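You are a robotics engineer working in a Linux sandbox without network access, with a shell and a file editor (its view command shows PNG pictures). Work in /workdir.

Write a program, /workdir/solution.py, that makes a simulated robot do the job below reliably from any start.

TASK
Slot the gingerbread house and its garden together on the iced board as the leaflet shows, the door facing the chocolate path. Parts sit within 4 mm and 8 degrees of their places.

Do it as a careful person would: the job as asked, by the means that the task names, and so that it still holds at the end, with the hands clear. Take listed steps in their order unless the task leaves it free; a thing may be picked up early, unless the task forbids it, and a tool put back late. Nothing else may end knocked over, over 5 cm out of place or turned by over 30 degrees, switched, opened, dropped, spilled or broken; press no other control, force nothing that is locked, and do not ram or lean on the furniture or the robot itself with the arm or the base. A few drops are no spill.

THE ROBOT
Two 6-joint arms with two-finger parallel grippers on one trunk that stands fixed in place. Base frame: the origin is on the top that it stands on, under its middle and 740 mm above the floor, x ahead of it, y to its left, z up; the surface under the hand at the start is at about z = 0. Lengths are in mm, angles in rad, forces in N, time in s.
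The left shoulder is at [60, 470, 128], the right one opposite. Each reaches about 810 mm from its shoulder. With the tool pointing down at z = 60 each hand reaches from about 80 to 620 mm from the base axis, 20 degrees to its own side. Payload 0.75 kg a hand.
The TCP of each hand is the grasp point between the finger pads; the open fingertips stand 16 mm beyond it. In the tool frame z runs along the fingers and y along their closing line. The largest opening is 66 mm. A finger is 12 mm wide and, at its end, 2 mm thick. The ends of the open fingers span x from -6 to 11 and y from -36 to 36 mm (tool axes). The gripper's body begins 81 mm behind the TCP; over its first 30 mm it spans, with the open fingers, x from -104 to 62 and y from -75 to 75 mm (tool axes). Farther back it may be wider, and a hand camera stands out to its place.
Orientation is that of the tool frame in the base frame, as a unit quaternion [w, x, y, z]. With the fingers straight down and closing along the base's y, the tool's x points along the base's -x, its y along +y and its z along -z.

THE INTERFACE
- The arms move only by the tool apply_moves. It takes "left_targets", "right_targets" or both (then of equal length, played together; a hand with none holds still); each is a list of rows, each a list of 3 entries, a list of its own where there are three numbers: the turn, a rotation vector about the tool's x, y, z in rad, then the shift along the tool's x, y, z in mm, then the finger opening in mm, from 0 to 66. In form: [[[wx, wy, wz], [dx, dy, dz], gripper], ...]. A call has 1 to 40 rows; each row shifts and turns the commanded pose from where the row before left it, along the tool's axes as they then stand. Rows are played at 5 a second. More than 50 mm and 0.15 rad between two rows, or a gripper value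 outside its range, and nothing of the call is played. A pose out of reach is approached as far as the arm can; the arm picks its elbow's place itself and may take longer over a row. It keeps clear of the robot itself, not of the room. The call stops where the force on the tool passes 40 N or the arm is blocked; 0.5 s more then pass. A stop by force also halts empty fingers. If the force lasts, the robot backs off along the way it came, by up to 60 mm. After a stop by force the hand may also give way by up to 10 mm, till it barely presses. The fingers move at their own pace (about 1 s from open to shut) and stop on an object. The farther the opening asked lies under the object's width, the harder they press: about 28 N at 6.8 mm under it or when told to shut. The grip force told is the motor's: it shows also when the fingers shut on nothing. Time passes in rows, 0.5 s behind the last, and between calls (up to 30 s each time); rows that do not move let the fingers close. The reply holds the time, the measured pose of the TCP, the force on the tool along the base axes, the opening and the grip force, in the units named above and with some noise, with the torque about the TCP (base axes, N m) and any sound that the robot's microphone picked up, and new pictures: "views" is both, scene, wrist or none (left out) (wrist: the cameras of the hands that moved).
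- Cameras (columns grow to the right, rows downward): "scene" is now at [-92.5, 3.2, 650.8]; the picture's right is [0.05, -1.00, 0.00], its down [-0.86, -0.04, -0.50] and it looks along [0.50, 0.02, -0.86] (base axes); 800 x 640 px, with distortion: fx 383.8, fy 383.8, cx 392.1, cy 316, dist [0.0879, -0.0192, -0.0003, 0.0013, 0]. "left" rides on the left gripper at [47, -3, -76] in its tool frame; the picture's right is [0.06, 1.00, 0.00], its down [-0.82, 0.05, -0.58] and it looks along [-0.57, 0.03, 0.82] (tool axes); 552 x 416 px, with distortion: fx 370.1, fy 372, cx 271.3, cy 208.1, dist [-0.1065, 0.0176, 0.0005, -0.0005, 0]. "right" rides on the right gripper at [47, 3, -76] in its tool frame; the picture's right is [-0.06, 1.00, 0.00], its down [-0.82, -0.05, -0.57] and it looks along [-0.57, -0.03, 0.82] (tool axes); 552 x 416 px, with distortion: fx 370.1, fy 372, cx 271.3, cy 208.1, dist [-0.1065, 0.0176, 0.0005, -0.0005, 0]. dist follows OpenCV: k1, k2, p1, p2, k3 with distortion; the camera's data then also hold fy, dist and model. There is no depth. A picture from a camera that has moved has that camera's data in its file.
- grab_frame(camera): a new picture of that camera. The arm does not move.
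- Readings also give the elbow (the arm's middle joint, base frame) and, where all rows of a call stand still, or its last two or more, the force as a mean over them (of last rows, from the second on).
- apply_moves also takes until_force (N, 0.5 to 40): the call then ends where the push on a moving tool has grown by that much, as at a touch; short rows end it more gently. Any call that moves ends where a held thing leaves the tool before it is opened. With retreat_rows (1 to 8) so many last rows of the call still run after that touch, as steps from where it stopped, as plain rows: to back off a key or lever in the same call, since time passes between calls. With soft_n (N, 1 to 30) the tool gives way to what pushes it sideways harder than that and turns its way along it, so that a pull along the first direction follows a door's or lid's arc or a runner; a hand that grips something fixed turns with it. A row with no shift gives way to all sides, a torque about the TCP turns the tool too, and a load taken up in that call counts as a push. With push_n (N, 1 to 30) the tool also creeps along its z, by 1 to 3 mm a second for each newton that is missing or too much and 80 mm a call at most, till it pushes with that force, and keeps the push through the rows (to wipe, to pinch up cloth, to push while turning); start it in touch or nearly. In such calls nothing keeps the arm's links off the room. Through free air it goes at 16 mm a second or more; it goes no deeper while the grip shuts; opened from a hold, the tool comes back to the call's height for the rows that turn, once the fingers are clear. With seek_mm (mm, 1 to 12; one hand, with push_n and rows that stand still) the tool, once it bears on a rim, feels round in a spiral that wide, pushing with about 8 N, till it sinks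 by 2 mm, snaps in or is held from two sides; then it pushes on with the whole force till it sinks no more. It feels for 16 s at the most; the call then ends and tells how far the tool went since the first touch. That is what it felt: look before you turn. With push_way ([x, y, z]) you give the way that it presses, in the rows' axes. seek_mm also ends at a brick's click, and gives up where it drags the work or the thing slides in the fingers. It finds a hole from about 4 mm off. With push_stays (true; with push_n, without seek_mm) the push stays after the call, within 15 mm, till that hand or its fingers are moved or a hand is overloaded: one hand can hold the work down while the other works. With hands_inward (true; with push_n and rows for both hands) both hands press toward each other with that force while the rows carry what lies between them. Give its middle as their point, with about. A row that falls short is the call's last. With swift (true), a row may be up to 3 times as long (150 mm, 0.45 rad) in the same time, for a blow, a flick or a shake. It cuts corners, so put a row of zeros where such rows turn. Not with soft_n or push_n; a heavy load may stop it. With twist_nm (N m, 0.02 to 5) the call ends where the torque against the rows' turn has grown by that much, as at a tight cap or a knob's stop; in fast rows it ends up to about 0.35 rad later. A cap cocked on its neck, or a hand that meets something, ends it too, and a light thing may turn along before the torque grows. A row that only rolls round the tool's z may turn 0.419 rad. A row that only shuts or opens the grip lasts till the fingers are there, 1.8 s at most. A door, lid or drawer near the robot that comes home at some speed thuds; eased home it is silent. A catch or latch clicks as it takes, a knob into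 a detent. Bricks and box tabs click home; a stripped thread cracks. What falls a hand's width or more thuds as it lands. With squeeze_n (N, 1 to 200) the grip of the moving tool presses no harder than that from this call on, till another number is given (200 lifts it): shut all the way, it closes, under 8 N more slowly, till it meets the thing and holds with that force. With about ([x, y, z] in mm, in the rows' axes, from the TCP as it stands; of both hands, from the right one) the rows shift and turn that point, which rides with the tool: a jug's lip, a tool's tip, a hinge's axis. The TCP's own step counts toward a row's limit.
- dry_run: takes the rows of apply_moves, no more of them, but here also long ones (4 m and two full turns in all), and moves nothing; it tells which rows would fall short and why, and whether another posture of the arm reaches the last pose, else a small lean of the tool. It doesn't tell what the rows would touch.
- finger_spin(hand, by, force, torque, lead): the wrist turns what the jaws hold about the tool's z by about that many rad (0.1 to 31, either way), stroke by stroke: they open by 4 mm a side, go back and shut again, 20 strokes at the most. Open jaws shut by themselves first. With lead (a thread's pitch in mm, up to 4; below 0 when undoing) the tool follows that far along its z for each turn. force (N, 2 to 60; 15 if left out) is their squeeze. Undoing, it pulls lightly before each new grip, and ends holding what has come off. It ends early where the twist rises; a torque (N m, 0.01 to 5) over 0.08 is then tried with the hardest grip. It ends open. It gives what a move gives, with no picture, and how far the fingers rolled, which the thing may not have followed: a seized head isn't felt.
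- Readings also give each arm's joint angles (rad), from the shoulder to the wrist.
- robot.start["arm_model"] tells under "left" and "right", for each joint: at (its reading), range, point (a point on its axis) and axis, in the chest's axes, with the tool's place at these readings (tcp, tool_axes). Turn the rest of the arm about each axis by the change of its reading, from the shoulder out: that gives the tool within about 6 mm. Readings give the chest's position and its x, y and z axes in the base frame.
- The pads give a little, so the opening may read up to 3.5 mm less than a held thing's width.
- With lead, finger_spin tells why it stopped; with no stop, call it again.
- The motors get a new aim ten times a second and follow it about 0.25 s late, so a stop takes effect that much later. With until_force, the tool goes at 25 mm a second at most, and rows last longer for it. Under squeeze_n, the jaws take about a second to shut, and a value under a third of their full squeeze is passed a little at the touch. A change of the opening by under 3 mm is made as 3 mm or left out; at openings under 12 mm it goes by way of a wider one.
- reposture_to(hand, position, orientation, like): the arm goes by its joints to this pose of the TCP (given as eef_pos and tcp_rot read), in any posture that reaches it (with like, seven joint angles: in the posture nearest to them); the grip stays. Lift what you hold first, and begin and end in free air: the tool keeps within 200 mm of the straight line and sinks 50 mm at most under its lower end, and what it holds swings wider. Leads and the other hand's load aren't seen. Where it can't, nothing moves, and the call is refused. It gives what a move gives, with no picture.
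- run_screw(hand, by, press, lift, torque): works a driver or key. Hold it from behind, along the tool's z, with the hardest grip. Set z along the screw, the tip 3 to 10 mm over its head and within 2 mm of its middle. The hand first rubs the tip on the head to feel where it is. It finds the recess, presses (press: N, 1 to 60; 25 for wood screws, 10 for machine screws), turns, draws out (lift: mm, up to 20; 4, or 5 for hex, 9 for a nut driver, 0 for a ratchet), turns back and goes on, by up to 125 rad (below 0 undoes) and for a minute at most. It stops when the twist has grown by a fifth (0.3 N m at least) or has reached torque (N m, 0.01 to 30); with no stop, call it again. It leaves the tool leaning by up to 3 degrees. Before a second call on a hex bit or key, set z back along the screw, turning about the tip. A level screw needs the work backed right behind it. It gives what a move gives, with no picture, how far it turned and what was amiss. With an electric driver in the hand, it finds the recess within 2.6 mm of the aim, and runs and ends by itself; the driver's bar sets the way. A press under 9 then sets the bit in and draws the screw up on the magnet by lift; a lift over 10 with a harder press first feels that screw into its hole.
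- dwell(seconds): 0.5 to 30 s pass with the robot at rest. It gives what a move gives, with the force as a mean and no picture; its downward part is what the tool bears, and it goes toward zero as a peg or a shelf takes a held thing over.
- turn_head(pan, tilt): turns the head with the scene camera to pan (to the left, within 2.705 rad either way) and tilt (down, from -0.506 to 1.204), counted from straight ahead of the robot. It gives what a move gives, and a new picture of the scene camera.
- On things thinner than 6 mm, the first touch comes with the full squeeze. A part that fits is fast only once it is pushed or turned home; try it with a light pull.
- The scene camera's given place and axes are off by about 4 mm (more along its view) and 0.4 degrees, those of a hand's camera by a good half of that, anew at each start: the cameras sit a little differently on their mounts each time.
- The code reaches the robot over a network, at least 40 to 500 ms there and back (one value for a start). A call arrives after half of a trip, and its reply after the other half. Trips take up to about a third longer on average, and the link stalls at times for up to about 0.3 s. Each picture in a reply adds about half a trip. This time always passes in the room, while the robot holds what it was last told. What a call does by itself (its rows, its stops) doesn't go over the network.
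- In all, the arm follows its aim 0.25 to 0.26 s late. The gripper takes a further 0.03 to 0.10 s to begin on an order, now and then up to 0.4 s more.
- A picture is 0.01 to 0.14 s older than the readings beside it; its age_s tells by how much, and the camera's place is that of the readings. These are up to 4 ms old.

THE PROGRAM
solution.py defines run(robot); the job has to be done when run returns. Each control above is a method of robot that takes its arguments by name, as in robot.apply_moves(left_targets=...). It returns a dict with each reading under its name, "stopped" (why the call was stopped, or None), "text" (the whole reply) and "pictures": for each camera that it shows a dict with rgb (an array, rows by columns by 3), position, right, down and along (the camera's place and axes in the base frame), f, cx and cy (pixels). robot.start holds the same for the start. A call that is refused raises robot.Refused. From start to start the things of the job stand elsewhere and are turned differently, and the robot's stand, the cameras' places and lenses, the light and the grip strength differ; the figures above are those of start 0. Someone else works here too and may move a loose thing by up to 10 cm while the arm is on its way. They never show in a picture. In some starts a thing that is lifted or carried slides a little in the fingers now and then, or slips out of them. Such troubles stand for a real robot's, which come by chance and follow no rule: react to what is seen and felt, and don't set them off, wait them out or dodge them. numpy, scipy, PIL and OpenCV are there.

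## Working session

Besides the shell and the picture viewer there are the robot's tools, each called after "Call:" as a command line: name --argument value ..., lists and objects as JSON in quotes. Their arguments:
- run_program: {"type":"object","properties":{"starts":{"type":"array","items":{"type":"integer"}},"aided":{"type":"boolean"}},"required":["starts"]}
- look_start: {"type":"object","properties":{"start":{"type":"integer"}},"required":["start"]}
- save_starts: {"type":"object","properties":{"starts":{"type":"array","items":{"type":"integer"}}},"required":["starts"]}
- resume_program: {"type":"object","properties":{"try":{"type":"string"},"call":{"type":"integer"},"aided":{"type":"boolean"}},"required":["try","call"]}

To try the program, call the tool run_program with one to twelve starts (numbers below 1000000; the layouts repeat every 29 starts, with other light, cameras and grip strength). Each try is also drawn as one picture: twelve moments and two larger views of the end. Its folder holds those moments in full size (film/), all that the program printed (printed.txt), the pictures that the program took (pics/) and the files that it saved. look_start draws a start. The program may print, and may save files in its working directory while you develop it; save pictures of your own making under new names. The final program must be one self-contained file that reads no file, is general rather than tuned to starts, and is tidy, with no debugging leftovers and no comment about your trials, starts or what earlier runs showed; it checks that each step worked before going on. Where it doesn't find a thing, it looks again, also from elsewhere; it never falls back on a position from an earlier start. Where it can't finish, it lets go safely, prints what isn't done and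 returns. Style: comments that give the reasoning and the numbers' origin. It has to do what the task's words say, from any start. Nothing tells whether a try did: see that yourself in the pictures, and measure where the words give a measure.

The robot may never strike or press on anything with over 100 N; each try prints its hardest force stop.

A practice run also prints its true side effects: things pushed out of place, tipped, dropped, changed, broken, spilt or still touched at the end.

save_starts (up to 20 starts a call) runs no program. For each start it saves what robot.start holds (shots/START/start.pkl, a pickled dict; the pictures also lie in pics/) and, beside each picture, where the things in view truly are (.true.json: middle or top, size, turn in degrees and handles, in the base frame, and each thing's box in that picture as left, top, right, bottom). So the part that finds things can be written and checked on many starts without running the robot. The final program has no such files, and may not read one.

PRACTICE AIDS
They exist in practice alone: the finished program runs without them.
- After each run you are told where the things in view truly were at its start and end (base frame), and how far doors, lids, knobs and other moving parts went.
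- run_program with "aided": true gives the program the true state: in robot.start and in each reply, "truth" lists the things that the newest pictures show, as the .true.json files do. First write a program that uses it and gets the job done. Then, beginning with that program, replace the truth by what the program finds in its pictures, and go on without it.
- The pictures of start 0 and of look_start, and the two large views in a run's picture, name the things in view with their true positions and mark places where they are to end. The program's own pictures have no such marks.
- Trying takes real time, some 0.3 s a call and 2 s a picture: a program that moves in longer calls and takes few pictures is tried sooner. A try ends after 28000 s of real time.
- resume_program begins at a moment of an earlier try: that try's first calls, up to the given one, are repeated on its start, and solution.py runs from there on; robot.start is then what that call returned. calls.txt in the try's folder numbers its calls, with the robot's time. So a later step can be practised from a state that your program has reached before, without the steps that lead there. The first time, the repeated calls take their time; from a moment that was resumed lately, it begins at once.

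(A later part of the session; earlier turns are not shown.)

View /workdir/runs/098_start210/film.png

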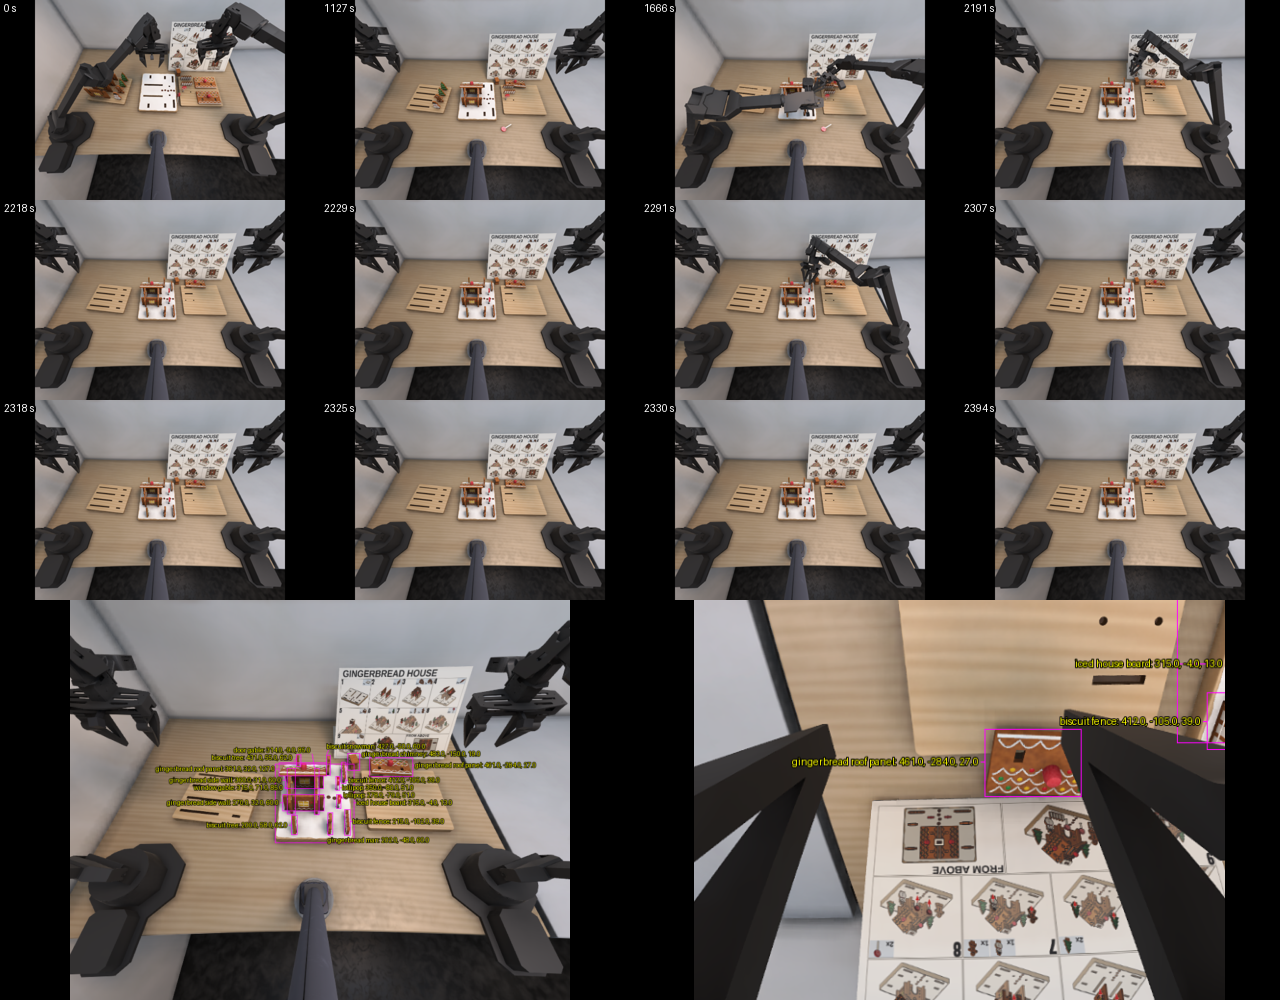

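```bash
cd /workdir && head -5 runs/098_start203/calls.txt | cut -c1-300; grep -n -i "stop\|heard\|crack" runs/098_start203/calls.txt | cut -c1-300 | head -20; echo; grep -n -i "stop\|heard\|crack" runs/098_start210/calls.txt | cut -c1-300 | head; ls runs/098_start203/pics | head -5; ls -la --time-style=full-iso runs/098_start*/film.png; cat src/50_arm.py
```

```text
1 0.9 s reposture_to
2 1.8 s reposture_to
3 8.0 s apply_moves
4 10.3 s apply_moves
5 11.6 s turn_head

000_left.json
000_left.png
000_right.json
000_right.png
000_scene.json
-rw-r--r-- 1 agent agent 1127801 1970-01-01 00:00:00.000000000 +0000 runs/098_start203/film.png
-rw-r--r-- 1 agent agent 1243445 1970-01-01 00:00:00.000000000 +0000 runs/098_start204/film.png
-rw-r--r-- 1 agent agent 1247233 1970-01-01 00:00:00.000000000 +0000 runs/098_start205/film.png
-rw-r--r-- 1 agent agent 1227594 1970-01-01 00:00:00.000000000 +0000 runs/098_start206/film.png
-rw-r--r-- 1 agent agent 1244842 1970-01-01 00:00:00.000000000 +0000 runs/098_start207/film.png
-rw-r--r-- 1 agent agent 1274135 1970-01-01 00:00:00.000000000 +0000 runs/098_start208/film.png
-rw-r--r-- 1 agent agent 1228237 1970-01-01 00:00:00.000000000 +0000 runs/098_start209/film.png
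-rw-r--r-- 1 agent agent 1116658 1970-01-01 00:00:00.000000000 +0000 runs/098_start210/film.png
# --------------------------------------------------------------------------- moving

SQUEEZE = 7.9       # N; under 8 N the fingers close slowly, and the small biscuits crack at a little over 20
LEVER = np.array([450., 450, 350, 150, 200, 80])        # about how far each joint moves the hand, in mm per rad
BAND_SPREAD = np.array([6, 14, 10, 6, 8, 6]) / 1000     # how much the dead band varies with posture and load


def extent(side, a, b):
    """How far the tool shifts and turns from joint angles a to b, at its fastest rate."""
    T = forward(side, np.linspace(a, b, 9))
    steps = inverse(T[:-1]) @ T[1:]
    return 8 * norm(steps[:, :3, 3]).max(), max(8 * norm(turn_of(steps)).max(), np.abs(b - a).max())


def dead_band(q):
    """By how much a joint's aim has to lead it before it gives way, backward and forward. This is
    friction as the readings show it, lopsided by the weight that shoulder and elbow carry."""
    reach = UPPER_ARM[0] * np.cos(q[1]) + UPPER_ARM[2] * np.sin(q[1]) + FOREARM * np.sin(q[1] + q[2])
    return np.array([[-3.2, -0.095 * reach, -12.5, -3, -4, -3], [3.2, -3, 0.5, 3, 4.3, 2.5]]) / 1000


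class Arm:
    """One arm. Its true joint angles q are the motors' plus offsets that calibration finds."""

    def __init__(self, robot, side, both):
        self.robot, self.side, self.both = robot, side, both
        self.lens = robot.start["pictures"][side]
        self.camera = self.mount = inverse(read_tool(robot.start, side)) @ camera_pose(self.lens)
        self.offset, self.opening = np.zeros(6), 66.0
        self.load = self.grip = None
        self.margin = 35.0      # till it is calibrated, the hand may be 25 mm from where it is read
        self.read(robot.start)
        self.aim, self.band = self.motors, dead_band(self.q)

    def read(self, reply):
        self.motors = read_joints(reply, self.side)
        self.gap, self.squeeze = reply[self.side + "_finger_gap"], reply[self.side + "_finger_force"]
        self.upthrust = reply[self.side + "_ft_force"][2]
        self.q = self.motors + self.offset
        self.T = forward(self.side, self.q)

    def solids(self):
        return arm_solids(self.side, self.q, self.gap + 5 * bool(self.load))       # the fingers' roots spread under load

    def clearance(self, q, solids):
        cargo = None if self.load is None else apply(self.load.local, self.load.shape.skin)
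        return clearance(self.side, q, self.gap + 2 if self.load else self.opening, solids, cargo)

    def held_by(self):
        """The grip as it has turned out, in an array of one."""
        grips = np.array([self.grip])
        grips["T"], grips["cost"] = inverse(self.load.local), 0
        return grips

    def call(self, control, **arguments):
        try:
            reply = control(**arguments)
        except self.robot.Refused as refusal:
            raise Trouble(f"a move was refused: {refusal}") from refusal
        for arm in self.both:
            arm.read(reply)
        return reply

    def rezero(self):
        """Rows count from the commanded pose, which no reading tells and which drifts by a millimetre
        every few hundred rows. This sets it anew, to where the joints rest; if refused, it stays as it is."""
        aim = self.motors + dead_band(self.q).mean(0)
        T = forward(self.side, aim)
        x, y, z, w = Rotation.from_matrix(T[:3, :3]).as_quat()
        with contextlib.suppress(Trouble):
            self.call(self.robot.reposture_to, hand=self.side, position=T[:3, 3].tolist(), orientation=[w, x, y, z],
                      like=np.insert(aim * JOINT_SIGN[self.side], 2, 0).tolist())
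            self.aim, self.band = aim, dead_band(self.q)

    def play(self, aims, **options):
        """Commands these motor angles, one in each row."""
        for chunk in np.array_split(aims, 1 + (len(aims) - 1) // 40):
            T = forward(self.side, np.vstack([self.aim, chunk]))
            rows = [[turn_of(step).round(8).tolist(), step[:3, 3].round(6).tolist(), self.opening]
                    for step in inverse(T[:-1]) @ T[1:]]
            reply = self.call(self.robot.apply_moves, **{self.side + "_targets": rows}, **options)
            self.aim = chunk[-1]
            if reply["stopped"] or "out of reach" in reply["text"]:
                self.aim = self.motors
                self.rezero()
                raise Trouble(f"the {self.side} arm stopped: {reply['stopped'] or 'out of reach'}")
        return reply

    def rest(self, rows, **options):
        """Aims at the middle of the dead band, where the joints do not creep."""
        return self.play([self.motors + self.band.mean(0)] * rows, **options)

    def move_fingers(self, opening, squeeze=SQUEEZE):
        self.opening = float(opening)
        self.play([self.aim], squeeze_n=squeeze)
        self.call(self.robot.dwell, seconds=1)

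    def set_opening(self, opening):
        if abs(opening - self.opening) > 0.1:
            self.rest(1)
            self.move_fingers(opening)

    def grasp(self, width):
        """Under 12 mm the fingers close in steps of some 3 mm till they press hard enough, and on biscuit one step
        too many doubles the force. So they first stop about 1.5 mm short of the part, with the limit on the squeeze
        lifted, since they hunt under it; they are not that exact, so this takes several goes. From there the last
        step gives 11 to 16 N, so far over the squeeze that no further one follows."""
        wide = min(self.opening, width + 8)
        self.rest(1)
        for attempt in range(30 * (width < 12)):
            if attempt:
                self.move_fingers(wide)
            self.move_fingers(width + 3.5)
            if self.squeeze > 5 and self.gap > width + 4.5:
                raise Trouble("there is something thicker between the fingers")
            self.move_fingers(width + 1.3, 200)
            if 1.15 < self.gap - width < 1.85:
                break
            if attempt == 29:
                raise Trouble("the fingers do not stop where they are told")
        self.move_fingers(0)

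    def travel(self, path, **options):
        """Follows straight lines in joint space, at up to 150 mm/s, easing into each corner."""
        aims = []
        for a, b in zip(path, path[1:]):
            distance, turn = extent(self.side, a, b)
            count = int(max(distance / 30, turn / 0.12)) + 3
            pace = np.minimum(np.minimum(np.arange(count) + 1, count - np.arange(count)), 3)
            forward_share = np.clip(0.5 + (b - a) / 0.04, 0, 1)
            for q in a + np.outer(np.cumsum(pace) / pace.sum(), b - a):
                back, ahead = dead_band(q)
                aims.append(q - self.offset + back + (ahead - back) * forward_share)
        self.play(aims + aims[-1:], **options)
        self.band = dead_band(self.q)

    def miss(self, goal, point):
        return apply(goal, point) - apply(self.T, point)

    def askew(self, goal):
        return norm(turn_of(inverse(self.T) @ goal)) / DEG

    def nudge(self, goal, point, way, play):
        """One small step toward a tool pose. The robot ignores turns under about 0.6 degrees, so while the
        tool is within play degrees, the three big joints alone keep point (tool axes) on its line along way."""
        step = solve_joints(self.side, goal) - self.q
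        J = jacobian(self.side, self.q)
        J[:3] += np.cross(J[3:].T, self.T[:3, :3] @ point).T
        if self.askew(goal) < play:
            miss = self.miss(goal, point)
            onward = (miss @ way) * way
            step = np.linalg.solve(J, np.r_[onward, 0, 0, 0])
            step[:3] += np.linalg.solve(J[:3, :3], miss - onward)
        step /= max(np.abs(step).max() / 0.07, norm(J[:3] @ step) / 15, 1)
        moving, side = np.abs(step) * (norm(J[:3].T) + 60) > 0.3, ((step > 0).astype(int), np.arange(6))
        self.play([self.motors + step * moving + np.where(moving, self.band[side], self.band.mean(0))])
        # The lead that is left over hints at the right one for the next step that way.
        self.band[side] += 0.4 * moving * (self.aim - self.motors - self.band[side])
        self.band = np.clip(self.band, dead_band(self.q) - BAND_SPREAD, dead_band(self.q) + BAND_SPREAD)

    def settle(self, goal, point, way):
        """Brings point near to its goal, above all across way, the direction in which it will go on."""
        if norm(self.miss(goal, point)) > 10 or self.askew(goal) > 3:
            self.travel([self.q, solve_joints(self.side, goal)])
        self.rezero()
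        for _ in range(6):
            miss = self.miss(goal, point)
            if norm(np.cross(miss, way)) < 1.5 and abs(miss @ way) < 3 and self.askew(goal) < 1.2:
                break
            self.nudge(goal, point, way, 0.7)

    def slide(self, goal, point, way, pace, entry=np.inf):
        """Goes along way to goal in steps of pace mm, keeping point on its line, and tells how far short it ended.
        Something has to find its way in entry mm before the goal, so it waits there till it is lined up.
        It gives up after three steps in vain, and sooner where it bears down: 4 N of the reading are
        friction, a part slips into its slot at under 10, and a roof panel cracks at about 20."""
        stalls = strain = waits = 0
        for _ in range(int(2 * abs(self.miss(goal, point) @ way) / pace) + 20):
            miss = self.miss(goal, point)
            left = miss @ way
            if left < 0.6 or stalls == 3 or strain > 4:
                break
            step = min(left, max(left / 3, 2.0), 2.0 if stalls else pace)
            if left > entry and left - step < entry + 2.5:
                lined_up = norm(np.cross(miss, way)) < 0.6 + 0.08 * waits and self.askew(goal) < 1 + 0.1 * waits
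                step = min(left, 4.5) if lined_up and left < entry + 4.5 else left - entry - 2.5
                waits += 1
            self.nudge(shift((step - left) * way) @ goal, point, way, 0.7 if left > entry else 1.5)
            made = left - self.miss(goal, point) @ way
            stalls = (stalls + 1) * (made < 0.3 * step and (step >= 2 or left < entry))
            strain = (strain + self.upthrust - 10) * (self.upthrust > 10 and way[2] < -0.5 and made < 0.6 * step)
        if stalls or strain:
            self.band = dead_band(self.q)
        return self.miss(goal, point) @ way
```

```bash
cd /workdir && cat src/70_team.py; cat dev/mm.py
```

```text
# --------------------------------------------------------------------------- looking and learning

PARK = {side: solve_joints(side, pose(np.diag([-1., 1, -1]), (300, y, 290))) for side, y in (("left", 390), ("right", -390))}
# Where the hands look for a part that the head does not see: behind and beside the board and the stands.
LOOKOUTS = np.array([(450, -200, 0), (300, -160, 0), (400, -380, 0), (470, 30, 0), (380, 220, 0), (430, 400, 0)])
# What calibration has to find for each arm, with its likely size: the joints' offsets
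# (rad; the wrist's make up the task's 2 to 6 degrees) and the camera's seat (mm, rad).
ARM_ERRORS = np.array([0.02, 0.015, 0.015, 0.045, 0.045, 0.045, 2, 2, 2, 0.004, 0.004, 0.004])
BOARD_ERRORS = np.array([6, 6, 0.01, 1e-4, 1e-4, 0.03])


def camera_at(arm, motors, errors):
    return forward(arm.side, motors + errors[..., :6]) @ arm.mount @ twist(errors[..., 6:])


def drift(T, point):
    """The shift of point and the turn that the motion T makes."""
    return np.concatenate([apply(T, point) - point, turn_of(T)], -1)


def slab(height):
    return [(Solid((TABLE[0] + 100, TABLE[2], 0), (TABLE[1], TABLE[3], height)), np.eye(4))]


class Team:
    """Both arms and the cameras, and what they have learnt about the room."""

    def __init__(self, robot):
        self.robot, self.room, self.random, self.arms = robot, Room(), np.random.default_rng(0), []
        self.arms += [Arm(robot, side, self.arms) for side in SHOULDER]
        self.unseen = []                    # stands in for things that are not found yet
        self.scene_seat = np.eye(4)

    def other(self, arm):
        return self.arms[arm is self.arms[0]]

    def obstacles(self, arm, *without):
        return solids_of(self.room.things(arm.load, *without)) + self.other(arm).solids() + self.unseen

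    def go(self, arm, q, opening=None, insist=True):
        """Travels to these joint angles; the fingers are at the narrower of the two openings meanwhile.
        Where it has to insist, a third of the usual margin will do."""
        opening = arm.opening if opening is None else opening
        arm.set_opening(min(opening, arm.opening))
        if q is not PARK[arm.side]:
            self.make_way(arm, np.linspace(arm.q, q, 12))
        solids = self.obstacles(arm)
        for share in (1, 0.6, 0.33) if insist else (1,):
            path = plan_path(arm.side, arm.q, q, lambda at: arm.clearance(at, solids), share * arm.margin, self.random)
            if path is not None:
                arm.travel(path)
                return arm.set_opening(opening)
        raise NoWay(f"the {arm.side} arm finds no clear way")

    def park(self, arm):
        if norm((arm.q - PARK[arm.side]) * LEVER) > 40 and not arm.load:
            self.go(arm, PARK[arm.side])

    def make_way(self, arm, q):
        """Parks the other arm if it is idle and near to any of these joint angles of this one."""
        other = self.other(arm)
        if (arm.clearance(q, other.solids()) < np.minimum(arm.clearance(q, []), 35)).any():
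            self.park(other)

    def view(self, picture, T):
        return View(picture, T, [solid for arm in self.arms for solid in arm.solids()])

    def look(self, arm):
        picture = arm.rest(1, views="wrist")["pictures"][arm.side]
        return self.view(picture, arm.T @ arm.camera)

    def overview(self, pan=0.0, tilt=1.0):
        picture = self.arms[0].call(self.robot.turn_head, pan=pan, tilt=tilt)["pictures"]["scene"]
        return self.view(picture, camera_pose(picture) @ self.scene_seat)

    def prospects(self, arm, subject, landmarks, distances, lowest, keep_clear=()):
        """The arm's viewpoints on the subject, and what each would tell."""
        solids = self.obstacles(arm) + list(keep_clear)
        options = viewpoints(arm, subject.middle(), solids, distances, lowest)
        if len(options) < 12:       # at the rim of its reach, it makes do with a farther look
            options = np.vstack([options, viewpoints(arm, subject.middle(), solids, np.add(distances[-1], (60, 130)), lowest)])
        others, body = self.room.things(), self.other(arm).solids()
        cameras = (Camera(arm.lens, T @ arm.camera, hand_solids(T, 66) + body) for T in forward(arm.side, options))
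        return options, np.reshape([information(camera, subject, landmarks, others) for camera in cameras], (-1, 6, 6))

    def tour(self, arm, options, gains, known, regret):
        """Visits one viewpoint after another, always the one that leaves the least regret, and yields its picture.
        known is the information at hand, and gains what each viewpoint adds to it."""
        while len(options):
            best = np.argmin(regret(known + gains) + norm((options - arm.q) * LEVER) / 3000)
            try:
                self.go(arm, options[best], arm.opening if arm.load else 66, insist=False)
                known = known + gains[best]
                yield self.look(arm)
            except NoWay:
                pass
            options, gains = np.delete(options, best, 0), np.delete(gains, best, 0)

    def observe(self, arm, subject, count, landmarks=(), views=(), keep_clear=(), distances=(150, 210), lowest=12):
        """Adds count close pictures of the subject to views; a turn weighs as much as the shift it makes 60 mm away."""
        options, gains = self.prospects(arm, subject, list(landmarks), distances, lowest, keep_clear)
        for view in views:      # another picture from the same spot would mislead in the same way
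            fresh = norm((forward(arm.side, options) @ arm.camera - view.T)[:, :3, 3]) > 40
            options, gains = options[fresh], gains[fresh]
        known = np.diag(np.repeat([4, 0.1], 3) ** -2) + sum(
            information(view, subject, list(landmarks), self.room.things()) for view in views)

        def regret(H):
            return np.sqrt(np.diagonal(np.linalg.inv(H), 0, 1, 2) @ np.repeat([1, 60 ** 2], 3))

        return list(views) + list(itertools.islice(self.tour(arm, options, gains, known, regret), count))

    def calibrate(self):
        """Each hand photographs the board in six postures, chosen to tell its errors apart. The board's
        place and both arms' errors are then those with which all these pictures agree."""
        board, sightings = self.room.board, []
        middle, first_guess = board.middle(), board.T
        for arm in self.arms:
            options, gains = self.prospects(arm, board, [], (200, 330), 28)
            moved = camera_at(arm, options[:, None], np.diag(ARM_ERRORS)) @ inverse(camera_at(arm, options, np.zeros(12)))[:, None]
            slopes = drift(moved.reshape(-1, 4, 4), middle).reshape(-1, 12, 6)
            gains = 8 * slopes @ gains @ np.swapaxes(slopes, 1, 2)
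            tour = self.tour(arm, options, gains, np.eye(12), lambda H: -np.linalg.slogdet(H)[1] / 3)
            for view in itertools.islice(tour, 11):
                seen = Thing("board", board.shape, board.T)
                astray = twist(self.random.normal(size=(20000, 6)) * np.repeat([10, 3 * DEG], 3))
                if hunt([view], seen, [], view.T @ astray @ inverse(view.T) @ board.T, 4, 2, np.inf, 4) > 0.5:
                    weight = np.linalg.cholesky(8 * information(view, seen, [], []))
                    sightings.append((arm, arm.motors, inverse(view.T) @ seen.T, weight))
                    self.adjust(sightings, first_guess)
                if sum(sighting[0] is arm for sighting in sightings) == 6:
                    break
            else:
                raise Trouble(f"the {arm.side} hand's camera does not find the board")
            self.park(arm)
        for arm in self.arms:
            arm.margin = 14.0

    def adjust(self, sightings, first_guess):
        board, middle = self.room.board, self.room.board.middle()

        def unpack(x):
            errors = x * np.r_[ARM_ERRORS, ARM_ERRORS, BOARD_ERRORS]
            return dict(zip(self.arms, (errors[:12], errors[12:24]))), first_guess @ twist(errors[24:])

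        def residuals(x):
            errors, T = unpack(x)
            return np.concatenate([x] + [drift(camera_at(arm, motors, errors[arm]) @ seen @ inverse(T), middle) @ weight
                                         for arm, motors, seen, weight in sightings])

        errors, board.T = unpack(least_squares(residuals, np.zeros(30), loss="soft_l1", f_scale=2).x)
        for arm in self.arms:
            arm.offset, arm.camera = errors[arm][:6], arm.mount @ twist(errors[arm][6:])

    def register(self, view, shifts=1.5, turns=0.4):
        """Corrects the camera's pose by the board, and tells if enough of that is in its picture."""
        board = self.room.board
        seen, others = Thing("board", board.shape, board.T), self.room.things(board)
        if len(view.visible_marks(seen, others)) < 25:
            return False
        if locate([view], seen, others, Doubt(seen, view.T, shifts, turns)) < 0.35:
            raise Trouble("the board is not where it was")
        view.T = board.T @ inverse(seen.T) @ view.T
        return True

    def line_up(self, view, part):
        """Shifts a camera that may be some mm astray till it has the part where that is thought to be, if it sees it."""
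        seen = Thing(part.name, part.shape, part.T)
        found = locate([view], seen, self.room.things(part), Doubt(seen, shift(part.middle()), 3, 0.7)) > part.kind.found
        view.T = shift(found * (part.middle() - seen.middle())) @ view.T
        return found

    def pinpoint(self, views, part, frame, shifts, turns):
        """Corrects the part's pose by the pictures; if they suit it poorly, it is sought farther off."""
        others, before, results = self.room.things(), part.T, []
        for widen in (1, 2.5):
            part.T = before
            doubt = Doubt(part, frame, np.multiply(shifts, widen), np.multiply(turns, widen))
            results.append((locate(views, part, others, doubt) - 0.02 * widen, part.T))
            if results[0][0] > 0.6:
                break
        support, T = max(results, key=lambda result: result[0])
        part.T = T if support > part.kind.found else before
        return support > part.kind.found

    def begin(self):
        """Nothing but the leaflet is over 130 mm high, so the arms can get out of the picture once that is found."""
        for arm in self.arms:
            arm.rezero()
        picture = self.robot.start["pictures"]["scene"]
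        self.room.find_fitting(self.view(picture, camera_pose(picture)), self.room.leaflet)
        self.unseen = slab(130)
        self.find_fittings()
        self.unseen = slab(90)
        self.calibrate()
        view = self.overview()
        told = view.T
        self.register(view, 4, 0.4)
        self.scene_seat = inverse(told) @ view.T

    def find_fittings(self):
        room = self.room
        for arm in self.arms:
            self.park(arm)
        for pan, tilt in ((0, 1.0), (0.4, 0.9), (-0.4, 0.9), (0, 0.7)):
            view = self.overview(pan, tilt)
            if all([room.find_fitting(view, thing) for thing in (room.board, room.leaflet, room.rack, room.tray)]):
                return view
        raise Trouble("the board, the leaflet, the rack or the tray is not to be seen")

    def nearest_arm(self, point):
        """The arm to look at point with; the other one gets out of the picture."""
        arm = min(self.arms, key=lambda arm: norm(SHOULDER[arm.side] - point) + 400 * bool(arm.load))
        self.park(self.other(arm))
        return arm

    def misplaced(self, view):
        """The resting parts that this overview should show and does not. One that bears others is mostly in their shade."""
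        room = self.room
        sights = [(part, *view.support(part, room.things())) for part in room.parts
                  if part.known and not part.holder() and not room.bears(part.place)]
        return [part for part, support, count in sights if count > 20 and support < 0.2]

    def survey(self):
        """Checks everything in an overview, and goes close to each patch that could be a missing part."""
        room, self.unseen = self.room, []
        views = [self.find_fittings()]
        while gone := self.misplaced(views[0]):
            for part in gone:
                room.lose(part)
        self.unseen, visited = slab(90), [np.zeros(3)]
        if room.tray in room.rough:
            # From afar a fence fits about as well one picket (14.4 mm) to the side.
            tray = room.tray.T
            close = self.observe(self.nearest_arm(tray[:3, 3]), Part("fence", tray), 2, distances=(200, 260), lowest=28)
            spots = apply(tray, grid(np.arange(-20, 21, 2), np.arange(-8, 9, 2), [0]))
            if close and room.seek_fitting(close, room.tray, spots, turn_of(tray)[2] / DEG + np.arange(-3, 4)):
                room.rough.remove(room.tray)
        lookouts = list(LOOKOUTS)
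        while not all(part.known for part in room.parts) and len(visited) < 16:
            spots = np.vstack([room.suspects(view) for view in views])
            spots = spots[norm(spots[:, None] - visited).min(1) > 25]
            if len(spots):
                visited.append(spots[0])
                views += self.identify(spots[0])
            elif lookouts:
                spot = lookouts.pop(0)
                views += self.observe(self.nearest_arm(spot), Part("roof panel", shift(spot)), 1, distances=(260, 330), lowest=60)
            else:
                break
        self.unseen = []

    def identify(self, spot):
        """Finds out which of the missing parts lies near spot, and returns the pictures taken for it."""
        room, arm = self.room, self.nearest_arm(spot)

        def look_at(subject, count, views=()):
            views = self.observe(arm, subject, count, views=views, distances=(200, 240), lowest=28 if views else 44)
            for view in views[-count:]:
                fit([view], room.things(), room.things(), [camera_doubt(view)])
            return views

        views = look_at(Part("chimney", shift(spot - 15 * Z)), 2)
        missing = {part.name: part for part in room.parts if not part.known}.values()
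        if views:
            room.refit(views, room.leaflet)
            score, part = max(((room.find_part(views, part, spot, 50), part) for part in missing), key=lambda s: s[0])
            if 0.35 < score < 0.7:
                views = look_at(part, 1, views)
                score = room.find_part(views, part, apply(part.T, part.kind.spot), 25)
            if score > 0.5:
                room.note(part)
        return views


from lib import *
ims=[cv2.imread(f)[...,::-1] for k in sys.argv[2:] for f in sorted(glob.glob('runs/%s*/dbg/%s*.jpg'%(sys.argv[1],k)))]
w=max(i.shape[1] for i in ims);montage(ims,max(1,1700//w))
```

```bash
cd /workdir && ls runs/098_start203/pics | grep png | awk 'NR>200 && NR<420' | tr '\n' ' ' | sed 's/.png//g' | cut -c1-3000; cat runs/098_start203/pics/000_left.json; cat dev/lib.py
```

```text
1542_left 1544_left 1546_left 1548_left 1550_left 1552_left 1554_left 1556_left 1559_right 1561_right 1564_left 1566_left 1568_left 1570_left 1573_right 1575_right 1577_right 1579_right 1582_left 1585_left 1587_left 1589_left 1591_left 1593_left 1595_left 1597_left 1599_left 1601_left 1603_scene 1604_scene 1606_left 1608_left 1610_left 1612_left 1614_left 1616_left 1618_left 1620_left 1622_left 1624_left 1627_right 1629_right 1631_right 1633_right 1636_left 1638_left 1641_right 1643_right 1645_right 1647_right 164_right 1650_left 1653_left 1655_left 1658_left 1660_left 1662_left 1664_left 1666_left 1668_left 166_left 1670_left 1672_scene 1673_scene 1675_left 1677_left 1679_left 1681_left 1683_left 1685_left 1687_left 1689_left 1691_left 1693_left 1696_right 1698_right 169_left 1700_right 1702_right 1705_left 1707_left 1709_left 1711_left 1714_right 1716_right 1718_right 1720_right 1723_left 1725_left 1727_left 1729_left 1732_left 1734_left 1736_left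 1738_left 1740_scene 1741_scene 1743_left 1745_left 1747_left 1749_left 1751_left 1753_left 1755_left 1757_left 1759_left 1761_left 1764_right 1766_right 1769_left 1771_left 1774_right 1776_right 1778_right 177_right 1780_right 1783_left 1785_left 1787_left 1789_left 1791_left 1793_left 1795_left 1797_left 1799_left 179_left 1801_left 1804_left 1806_left 1807_scene 1812_left 1847_left 1849_right 1851_right 1865_left 1867_right 1878_left 1879_right 1880_scene 1886_right 1912_right 1917_left 1919_left 191_right 192_left 1932_right 1934_left 193_scene 1944_right 1945_left 1946_scene 1951_right 1979_right 1981_left 1984_left 2005_right 2007_left 200_right 2020_right 2021_left 2022_scene 2029_left 2062_left 2067_right 2069_right 2090_left 2092_right 2105_left 2106_right 2107_scene 2112_right 2272_right 2277_left 2280_left 228_right 2302_right 2304_left 2316_right 2317_left 231_left 2321_scene 2322_scene 2324_left 2326_left 2328_left 2330_left 2332_left 2334_left 2336_left 2339_left 233_left 2341_left 2343_left 2349_right 2351_right 2354_left 2356_left 2359_right 2361_right 2364_left 2366_left 2369_right 2371_right 2374_left 2376_left 2379_right 2381_right 2383_right 2385_right 2388_left 2390_left 2392_left 2395_left 2397_left 2399_left 239_right 2402_right 2404_right 2407_left 
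{"position": [306.3, 46.3, 294.1], "right": [-0.0594, 0.9982, 0.0134], "down": [0.822, 0.0412, 0.5681], "along": [0.5664, 0.0448, -0.8229], "f": 370.1, "cx": 271.3, "cy": 208.1, "fy": 372.0, "dist": [-0.1065, 0.0176, 0.0005, -0.0005, 0], "model": "radial", "age_s": 0.04}import sys,pickle,glob,time,json
sys.path.insert(0,'/workdir/dev')
for f in sorted(glob.glob('/workdir/src/[1-8]*.py')): exec(compile(open(f).read(),f,'exec'))
np.set_printoptions(suppress=True,linewidth=200,precision=2)
def overlay(view,things,others=None,s=2,crop=None,robot=False):
    im=cv2.resize(view.rgb,None,fx=s,fy=s,interpolation=cv2.INTER_CUBIC)
    for t in things:
        m=view.visible_marks(t,others if others is not None else things)
        if not len(m): continue
        uv,n,_=view.edges(m,t.T);off,cl=view.match(m,uv,n,2)
        for p,o,c in zip(uv,off,cl):
            col=(0,255,0) if c>0 and abs(o)<.8 else (255,255,0) if c>0 else (255,0,255)
            cv2.circle(im,tuple(np.round(((p+.5)*s-.5)*8).astype(int)),8,col,-1,cv2.LINE_AA,3)
    if robot:
        g=grid(np.arange(0,view.size[0],6),np.arange(0,view.size[1],6));P=np.c_[(g-view.centre)/view.focal,np.ones(len(g))]*900
        for p in g[hidden(P,np.zeros(3),view.robot,1.5)]: cv2.circle(im,tuple((p*s).astype(int)),1,(0,160,255),-1)
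    if crop is not None:
        c=view.pixels(apply(inverse(view.T),crop[0]))*s;w,h=crop[1:]
        im=cv2.getRectSubPix(im,(w,h),(float(round(c[0]))+.5*(w%2==0),float(round(c[1]))+.5*(h%2==0)))
    return im
def montage(ims,n,path='/workdir/tmp/m.png'):
    h=max(i.shape[0] for i in ims);w=max(i.shape[1] for i in ims)
    ims=[cv2.copyMakeBorder(i,0,h-i.shape[0],0,w-i.shape[1],0) for i in ims]
    ims+=[ims[0]*0]*(-len(ims)%n)
    cv2.imwrite(path,np.vstack([np.hstack(ims[i:i+n]) for i in range(0,len(ims),n)])[...,::-1])
def label(im,t):
    im=im.copy();cv2.putText(im,t,(4,16),0,.5,(0,0,0),3);cv2.putText(im,t,(4,16),0,.5,(255,255,0),1);return im
def logview(l):
    side=l['side'];p=l['o']['pictures'][side];o=l['o']
    rs=hand_solids(l['T'],o[side+'_finger_gap'])
    rs=hand_solids(l['Tc']@inverse(camera_pose(p))@read_tool(o,side),o[side+'_finger_gap'])
    if l.get('holder') is not None: rs+=hand_solids(l['holder'],o[('left' if side=='right' else 'right')+'_finger_gap'])
    return View(p,l['Tc'].copy(),rs)
def truth_of(o):
    t=o['truth'];return t['things'] if isinstance(t,dict) else t

LEAF={0:(517,-199,-85),1:(527,-233,-87),2:(516,-236,-90),3:(526,-259,-87),4:(518,-231,-91),5:(514,-301,-86),6:(533,-308,-85),7:(505,-293,-91),8:(513,-254,-96),9:(535,-297,-88),10:(492,-294,-91),11:(518,-285,-92),12:(523,-273,-87),13:(526,-235,-88),14:(524,-247,-95),15:(497,-262,-89),16:(470,-244,-87),17:(510,-232,-94),18:(519,-269,-94),19:(514,-289,-88),20:(461,-283,-91),21:(526,-224,-92),22:(467,-311,-87),23:(505,-288,-81),24:(502,-281,-98),25:(488,-241,-91),26:(497,-293,-89),27:(525,-224,-87),28:(509,-226,-92)}
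def true_room(n):
    tr=json.load(open(f'/workdir/shots/{n}/pics/000_scene.true.json'))['things'];room=Room()
    def named(k): return [t for t in tr if k in t['name']]
    b=named('iced')[0];room.board.T=level(*b['centre'][:2],0,b['yaw'])
    d=named('door')[0];room.rack.T=level(*d['centre'][:2],0,d['yaw'])
    f=min(named('fence'),key=lambda t:t['centre'][0]);room.tray.T=level(*f['centre'][:2],0,f['yaw'])
    x,y,a=LEAF[n];room.leaflet.T=level(x,y,0,a)
    room.fittings=[room.board,room.leaflet,room.rack,room.tray]
    for p,t in zip(room.parts[10:],named('roof')+named('chim')+named('lolli')):
        R=spin(Z,t['yaw'])@spin(X,t['tilt'])
        if p.name=='chimney' and t['tilt']>80 and t['centre'][2]>16: R=spin(Z,t['yaw'])@spin(Y,90)
        p.T=shift(t['centre'])@R@shift(-p.shape.middle())
    for p in room.parts: p.known=True
    return room
def desc(g):
    return '%s w%.0f z%s x%s b%d c%.1f'%(apply(g['T'],PINCH).round(),g['width'],g['T'][:3,2].round(1),g['T'][:3,0].round(1),g['back'],g['cost'])
def why(room,side,part,P,lift,top=3):
    res=[]
    for g in all_grips(part.kind):
        tool=P@g['T'];qs=solve_joints(side,np.array([tool,tool@shift(-g['back']*Z),shift(lift)@tool]))
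        if joint_room(qs[0])<-0.1: continue
        op=np.array([g["width"]+SPARE]*2+[g['width']])
        c=clearance(side,qs,op,solids_of(room.things(part)))
        res.append((min(c.min(),100*joint_room(qs).min()),g,qs,op,c))
    for _,g,qs,op,c in sorted(res,key=lambda r:-r[0])[:top]:
        k=c.argmin();d={t.name:clearance(side,qs[k,None],op[k],t.solids())[0] for t in room.things(part)};d['room']=clearance(side,qs[k,None],op[k],[])[0]-.001
        print('     ',side,desc(g),'gaps',c.round(1),min(d,key=d.get),'room',joint_room(qs).round(2),qs[joint_room(qs).argmin()].round(1))

class FakeRobot: Refused=Exception
_sfx=open('/workdir/dev/suffix.py').read()
exec(_sfx[_sfx.index('Room.all_places='):_sfx.index('def keep(')])
def load(pattern):
    f=sorted(glob.glob('/workdir/runs/'+pattern+'*.pkl'))[-1];d=pickle.load(open(f,'rb'));s=d.get('state',d)
    r=FakeRobot();r.start=pickle.load(open('/workdir/shots/0/start.pkl','rb'));b=Builder(r);restore(b,s)
    for a in b.arms: a.lens=dict(s['lens'][a.side],rgb=np.zeros(s['lens'][a.side]['rgb'],np.uint8))
    vs=[]
    for raw,T,T0,qs in d.get('views',[]):
        v=View(dict(raw,rgb=cv2.imdecode(raw['rgb'],1)),T0,[x for a in qs for x in arm_solids(*a)]);v.T=T;v.T0=T0;vs.append(v)
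    return b,vs,d
def dT(A,B,p):
    d=drift(A@inverse(B),p);return '%s %s'%(d[:3],d[3:]/DEG)
def views_at(run,b,lo,hi):
    """hand pictures of a run taken in calls lo..hi, as Views; sets the arms to the last of them"""
    C=pickle.load(open('/workdir/runs/%s/calls.pkl'%run,'rb'));out=[];last={}
    P=[(f,json.load(open(f))) for f in sorted(glob.glob('/workdir/runs/%s/pics/*t.json'%run))]
    for c in C:
        if c[0]>hi: break
        a=b.arms[c[1]=='right'];a.q,a.motors,a.gap=c[3],c[4],c[6];a.T=forward(a.side,a.q)
        if c[0]<lo: continue
        pos=(forward(a.side,a.motors)@a.mount)[:3,3]
        d,f,j=min(((norm(j['position']-pos),f,j) for f,j in P if a.side in f.split('/')[-1]),key=lambda x:x[0])
        if d<2.5: last[f]=(c[0],b.view(dict(j,rgb=cv2.imread(f[:-4]+'png')[...,::-1].copy()),a.T@a.camera),a.side)
    return sorted(last.values(),key=lambda x:x[0])
```

View /workdir/runs/098_start203/film.png

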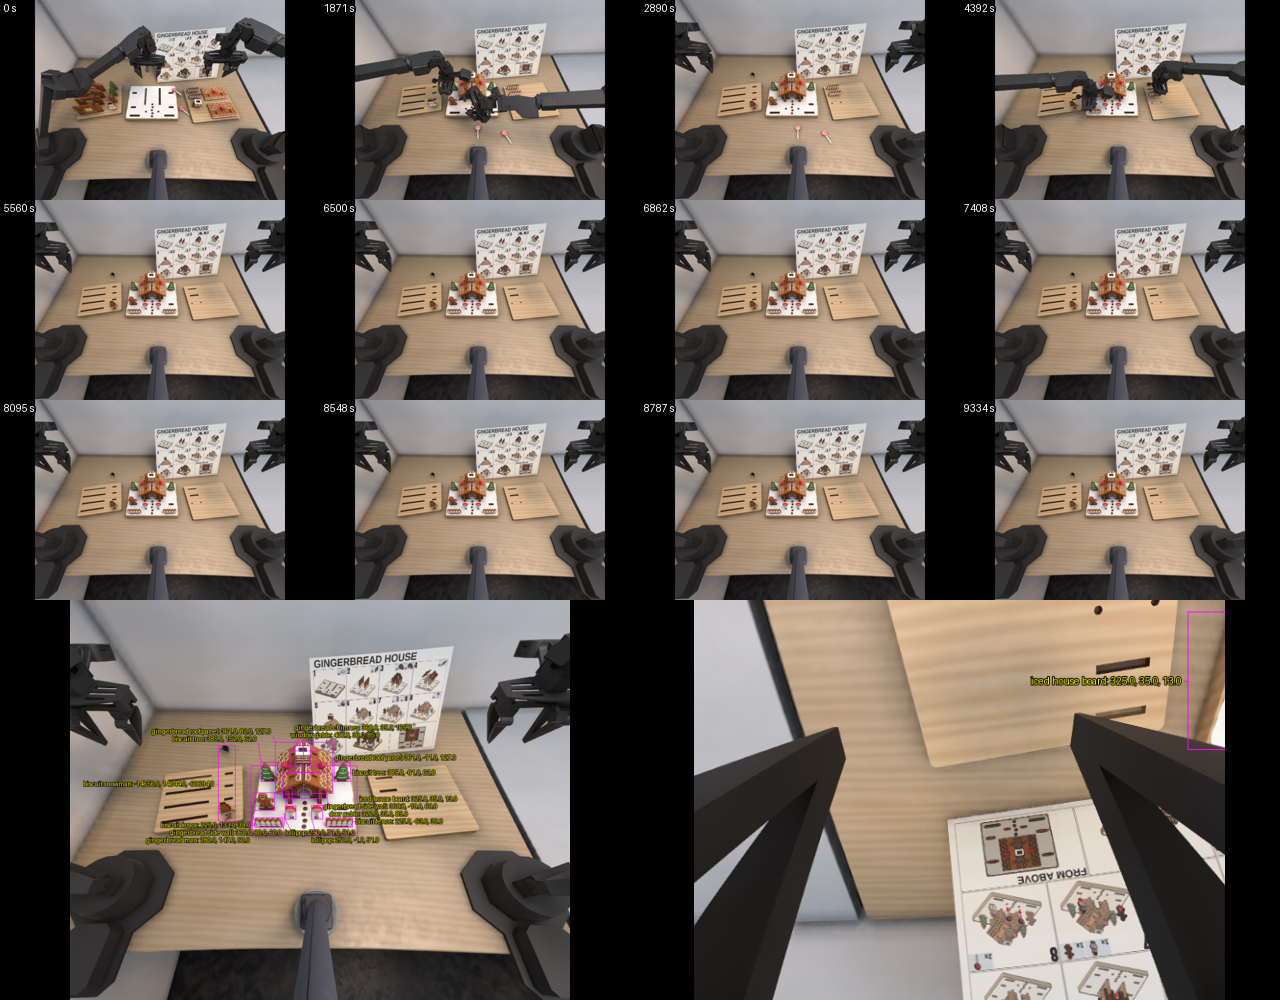

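```bash
cd /workdir && ls runs/098_start203/pics | grep png | sed 's/.png//' | sort -n | awk -F_ '$1>1000 && $1<1400' | tr '\n' ' '; echo; awk '$2>1780 && $2<2250' runs/098_start203/calls.txt | awk '{printf "%s:%s:%s ", $1,$2,substr($4,1,2)}' | cut -c1-6000
```

```text
1011_left 1013_right 1025_left 1026_right 1027_scene 1033_right 1065_right 1071_left 1075_left 1087_right 1090_left 1102_right 1103_left 1104_scene 1110_left 1138_left 1144_right 1147_right 1158_left 1161_right 1174_left 1175_right 1176_scene 1179_left 1220_left 1222_right 1224_right 1226_right 1228_right 1232_scene 1233_left 1235_right 1237_right 1258_scene 1260_left 1262_left 1264_left 1266_left 1268_left 1270_left 1272_left 1275_left 1277_left 1279_left 1281_left 1283_left 1286_right 1288_right 1291_left 1294_left 1297_right 1299_right 1301_right 1303_right 1305_right 1307_right 1310_left 1313_left 1315_left 1317_left 1319_left 1321_left 1323_left 1325_left 1327_scene 1328_scene 1330_left 1332_left 1334_left 1336_left 1338_left 1340_left 1342_left 1344_left 1346_left 1348_left 1351_right 1353_right 1355_right 1357_right 1360_left 1362_left 1364_left 1366_left 1370_right 1372_right 1374_right 1376_right 1379_left 1382_left 1384_left 1386_left 1388_left 1390_left 1392_left 1394_left 1396_scene 1397_scene 1399_left 
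1060:1780.9:ap 1061:1781.8:ap 1062:1782.8:ap 1063:1783.7:ap 1064:1784.6:ap 1065:1785.5:ap 1066:1786.5:ap 1067:1787.4:ap 1068:1788.3:ap 1069:1789.2:ap 1070:1790.6:ap 1071:1792.3:dw 1072:1793.8:ap 1073:1795.6:dw 1074:1796.7:ap 1075:1798.4:dw 1076:1799.3:ap 1077:1800.2:ap 1078:1801.2:ap 1079:1802.1:ap 1080:1803.0:ap 1081:1804.0:ap 1082:1804.9:ap 1083:1805.8:ap 1084:1808.2:ap 1085:1809.1:ap 1086:1815.7:ap 1087:1821.7:ap 1088:1822.6:ap 1089:1823.9:ap 1090:1825.6:dw 1091:1826.6:ap 1092:1833.3:ap 1093:1839.8:ap 1094:1840.7:ap 1095:1842.2:re 1096:1843.2:ap 1097:1844.1:ap 1098:1845.0:ap 1099:1845.9:ap 1100:1846.9:ap 1101:1847.8:ap 1102:1848.7:ap 1103:1849.7:ap 1104:1850.6:ap 1105:1851.5:ap 1106:1853.6:ap 1107:1854.5:ap 1108:1855.9:ap 1109:1857.2:ap 1110:1858.9:dw 1111:1859.8:ap 1112:1860.8:ap 1113:1861.7:ap 1114:1862.6:ap 1115:1863.5:ap 1116:1864.5:ap 1117:1865.4:ap 1118:1866.3:ap 1119:1867.2:ap 1120:1868.2:ap 1121:1869.3:ap 1122:1870.9:tu 1123:1878.9:ap 1124:1881.1:ap 1125:1882.0:ap 1126:1883.2:re 1127:1884.1:ap 1128:1885.1:ap 1129:1886.1:ap 1130:1887.0:ap 1131:1887.9:ap 1132:1888.8:ap 1133:1889.8:ap 1134:1890.7:ap 1135:1891.6:ap 1136:1892.5:ap 1137:1893.5:ap 1138:1894.4:ap 1139:1895.3:ap 1140:1897.6:ap 1141:1899.3:dw 1142:1900.8:ap 1143:1902.6:dw 1144:1903.7:ap 1145:1905.4:dw 1146:1907.0:ap 1147:1908.8:dw 1148:1910.2:ap 1149:1911.9:dw 1150:1913.0:ap 1151:1914.8:dw 1152:1915.7:ap 1153:1917.4:dw 1154:1918.8:ap 1155:1920.5:dw 1156:1922.2:ap 1157:1923.9:dw 1158:1925.0:ap 1159:1926.0:ap 1160:1926.9:ap 1161:1927.8:ap 1162:1928.7:ap 1163:1929.7:ap 1164:1930.6:ap 1165:1939.7:ap 1166:1940.6:ap 1167:1948.2:ap 1168:1949.2:ap 1169:1952.0:ap 1170:1953.0:ap 1171:1959.0:ap 1172:1959.9:ap 1173:1964.2:ap 1174:1965.1:ap 1175:1967.7:ap 1176:1972.6:ap 1177:1973.9:tu 1178:1975.5:ap 1179:1982.0:ap 1180:1982.9:ap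 1181:1985.4:ap 1182:1986.3:ap 1183:1996.6:ap 1184:1997.5:ap 1185:1998.7:ap 1186:1999.6:ap 1187:2000.6:ap 1188:2001.5:ap 1189:2002.4:ap 1190:2003.3:ap 1191:2004.3:ap 1192:2005.2:ap 1193:2006.1:ap 1194:2007.0:ap 1195:2008.0:ap 1196:2008.9:ap 1197:2009.8:ap 1198:2011.5:ap 1199:2013.3:dw 1200:2015.0:ap 1201:2019.1:ap 1202:2025.3:ap 1203:2026.5:tu 1204:2032.0:ap 1205:2033.0:ap 1206:2041.0:ap 1207:2042.0:ap 1208:2046.8:ap 1209:2047.7:ap 1210:2055.8:ap 1211:2056.7:ap 1212:2060.6:ap 1213:2061.6:ap 1214:2069.8:ap 1215:2070.8:ap 1216:2074.4:ap 1217:2075.4:ap 1218:2080.7:ap 1219:2085.7:ap 1220:2086.6:ap 1221:2090.5:ap 1222:2091.4:ap 1223:2099.7:ap 1224:2100.6:ap 1225:2104.4:ap 1226:2105.3:ap 1227:2111.0:ap 1228:2111.9:ap 1229:2117.3:ap 1230:2121.0:ap 1231:2121.9:ap 1232:2124.4:ap 1233:2125.3:ap 1234:2129.8:ap 1235:2133.1:ap 1236:2134.0:ap 1237:2138.9:ap 1238:2139.8:ap 1239:2145.6:ap 1240:2149.5:ap 1241:2150.5:ap 1242:2154.9:ap 1243:2155.9:ap 1244:2162.3:ap 1245:2163.2:ap 1246:2165.7:ap 1247:2166.6:ap 1248:2175.1:ap 1249:2176.1:ap 1250:2179.9:ap 1251:2180.9:ap 1252:2186.8:ap 1253:2192.3:ap 1254:2193.2:ap 1255:2198.3:ap 1256:2203.1:ap 1257:2204.0:ap 1258:2212.7:ap 1259:2213.6:ap 1260:2216.3:ap 1261:2217.2:ap 1262:2222.4:ap 1263:2223.3:ap 1264:2229.8:ap 1265:2230.7:ap 1266:2235.1:ap 1267:2236.0:ap 1268:2241.1:ap 1269:2242.0:ap 1270:2245.6:ap 1271:2246.8:tu 1272:2248.7:tu 
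```

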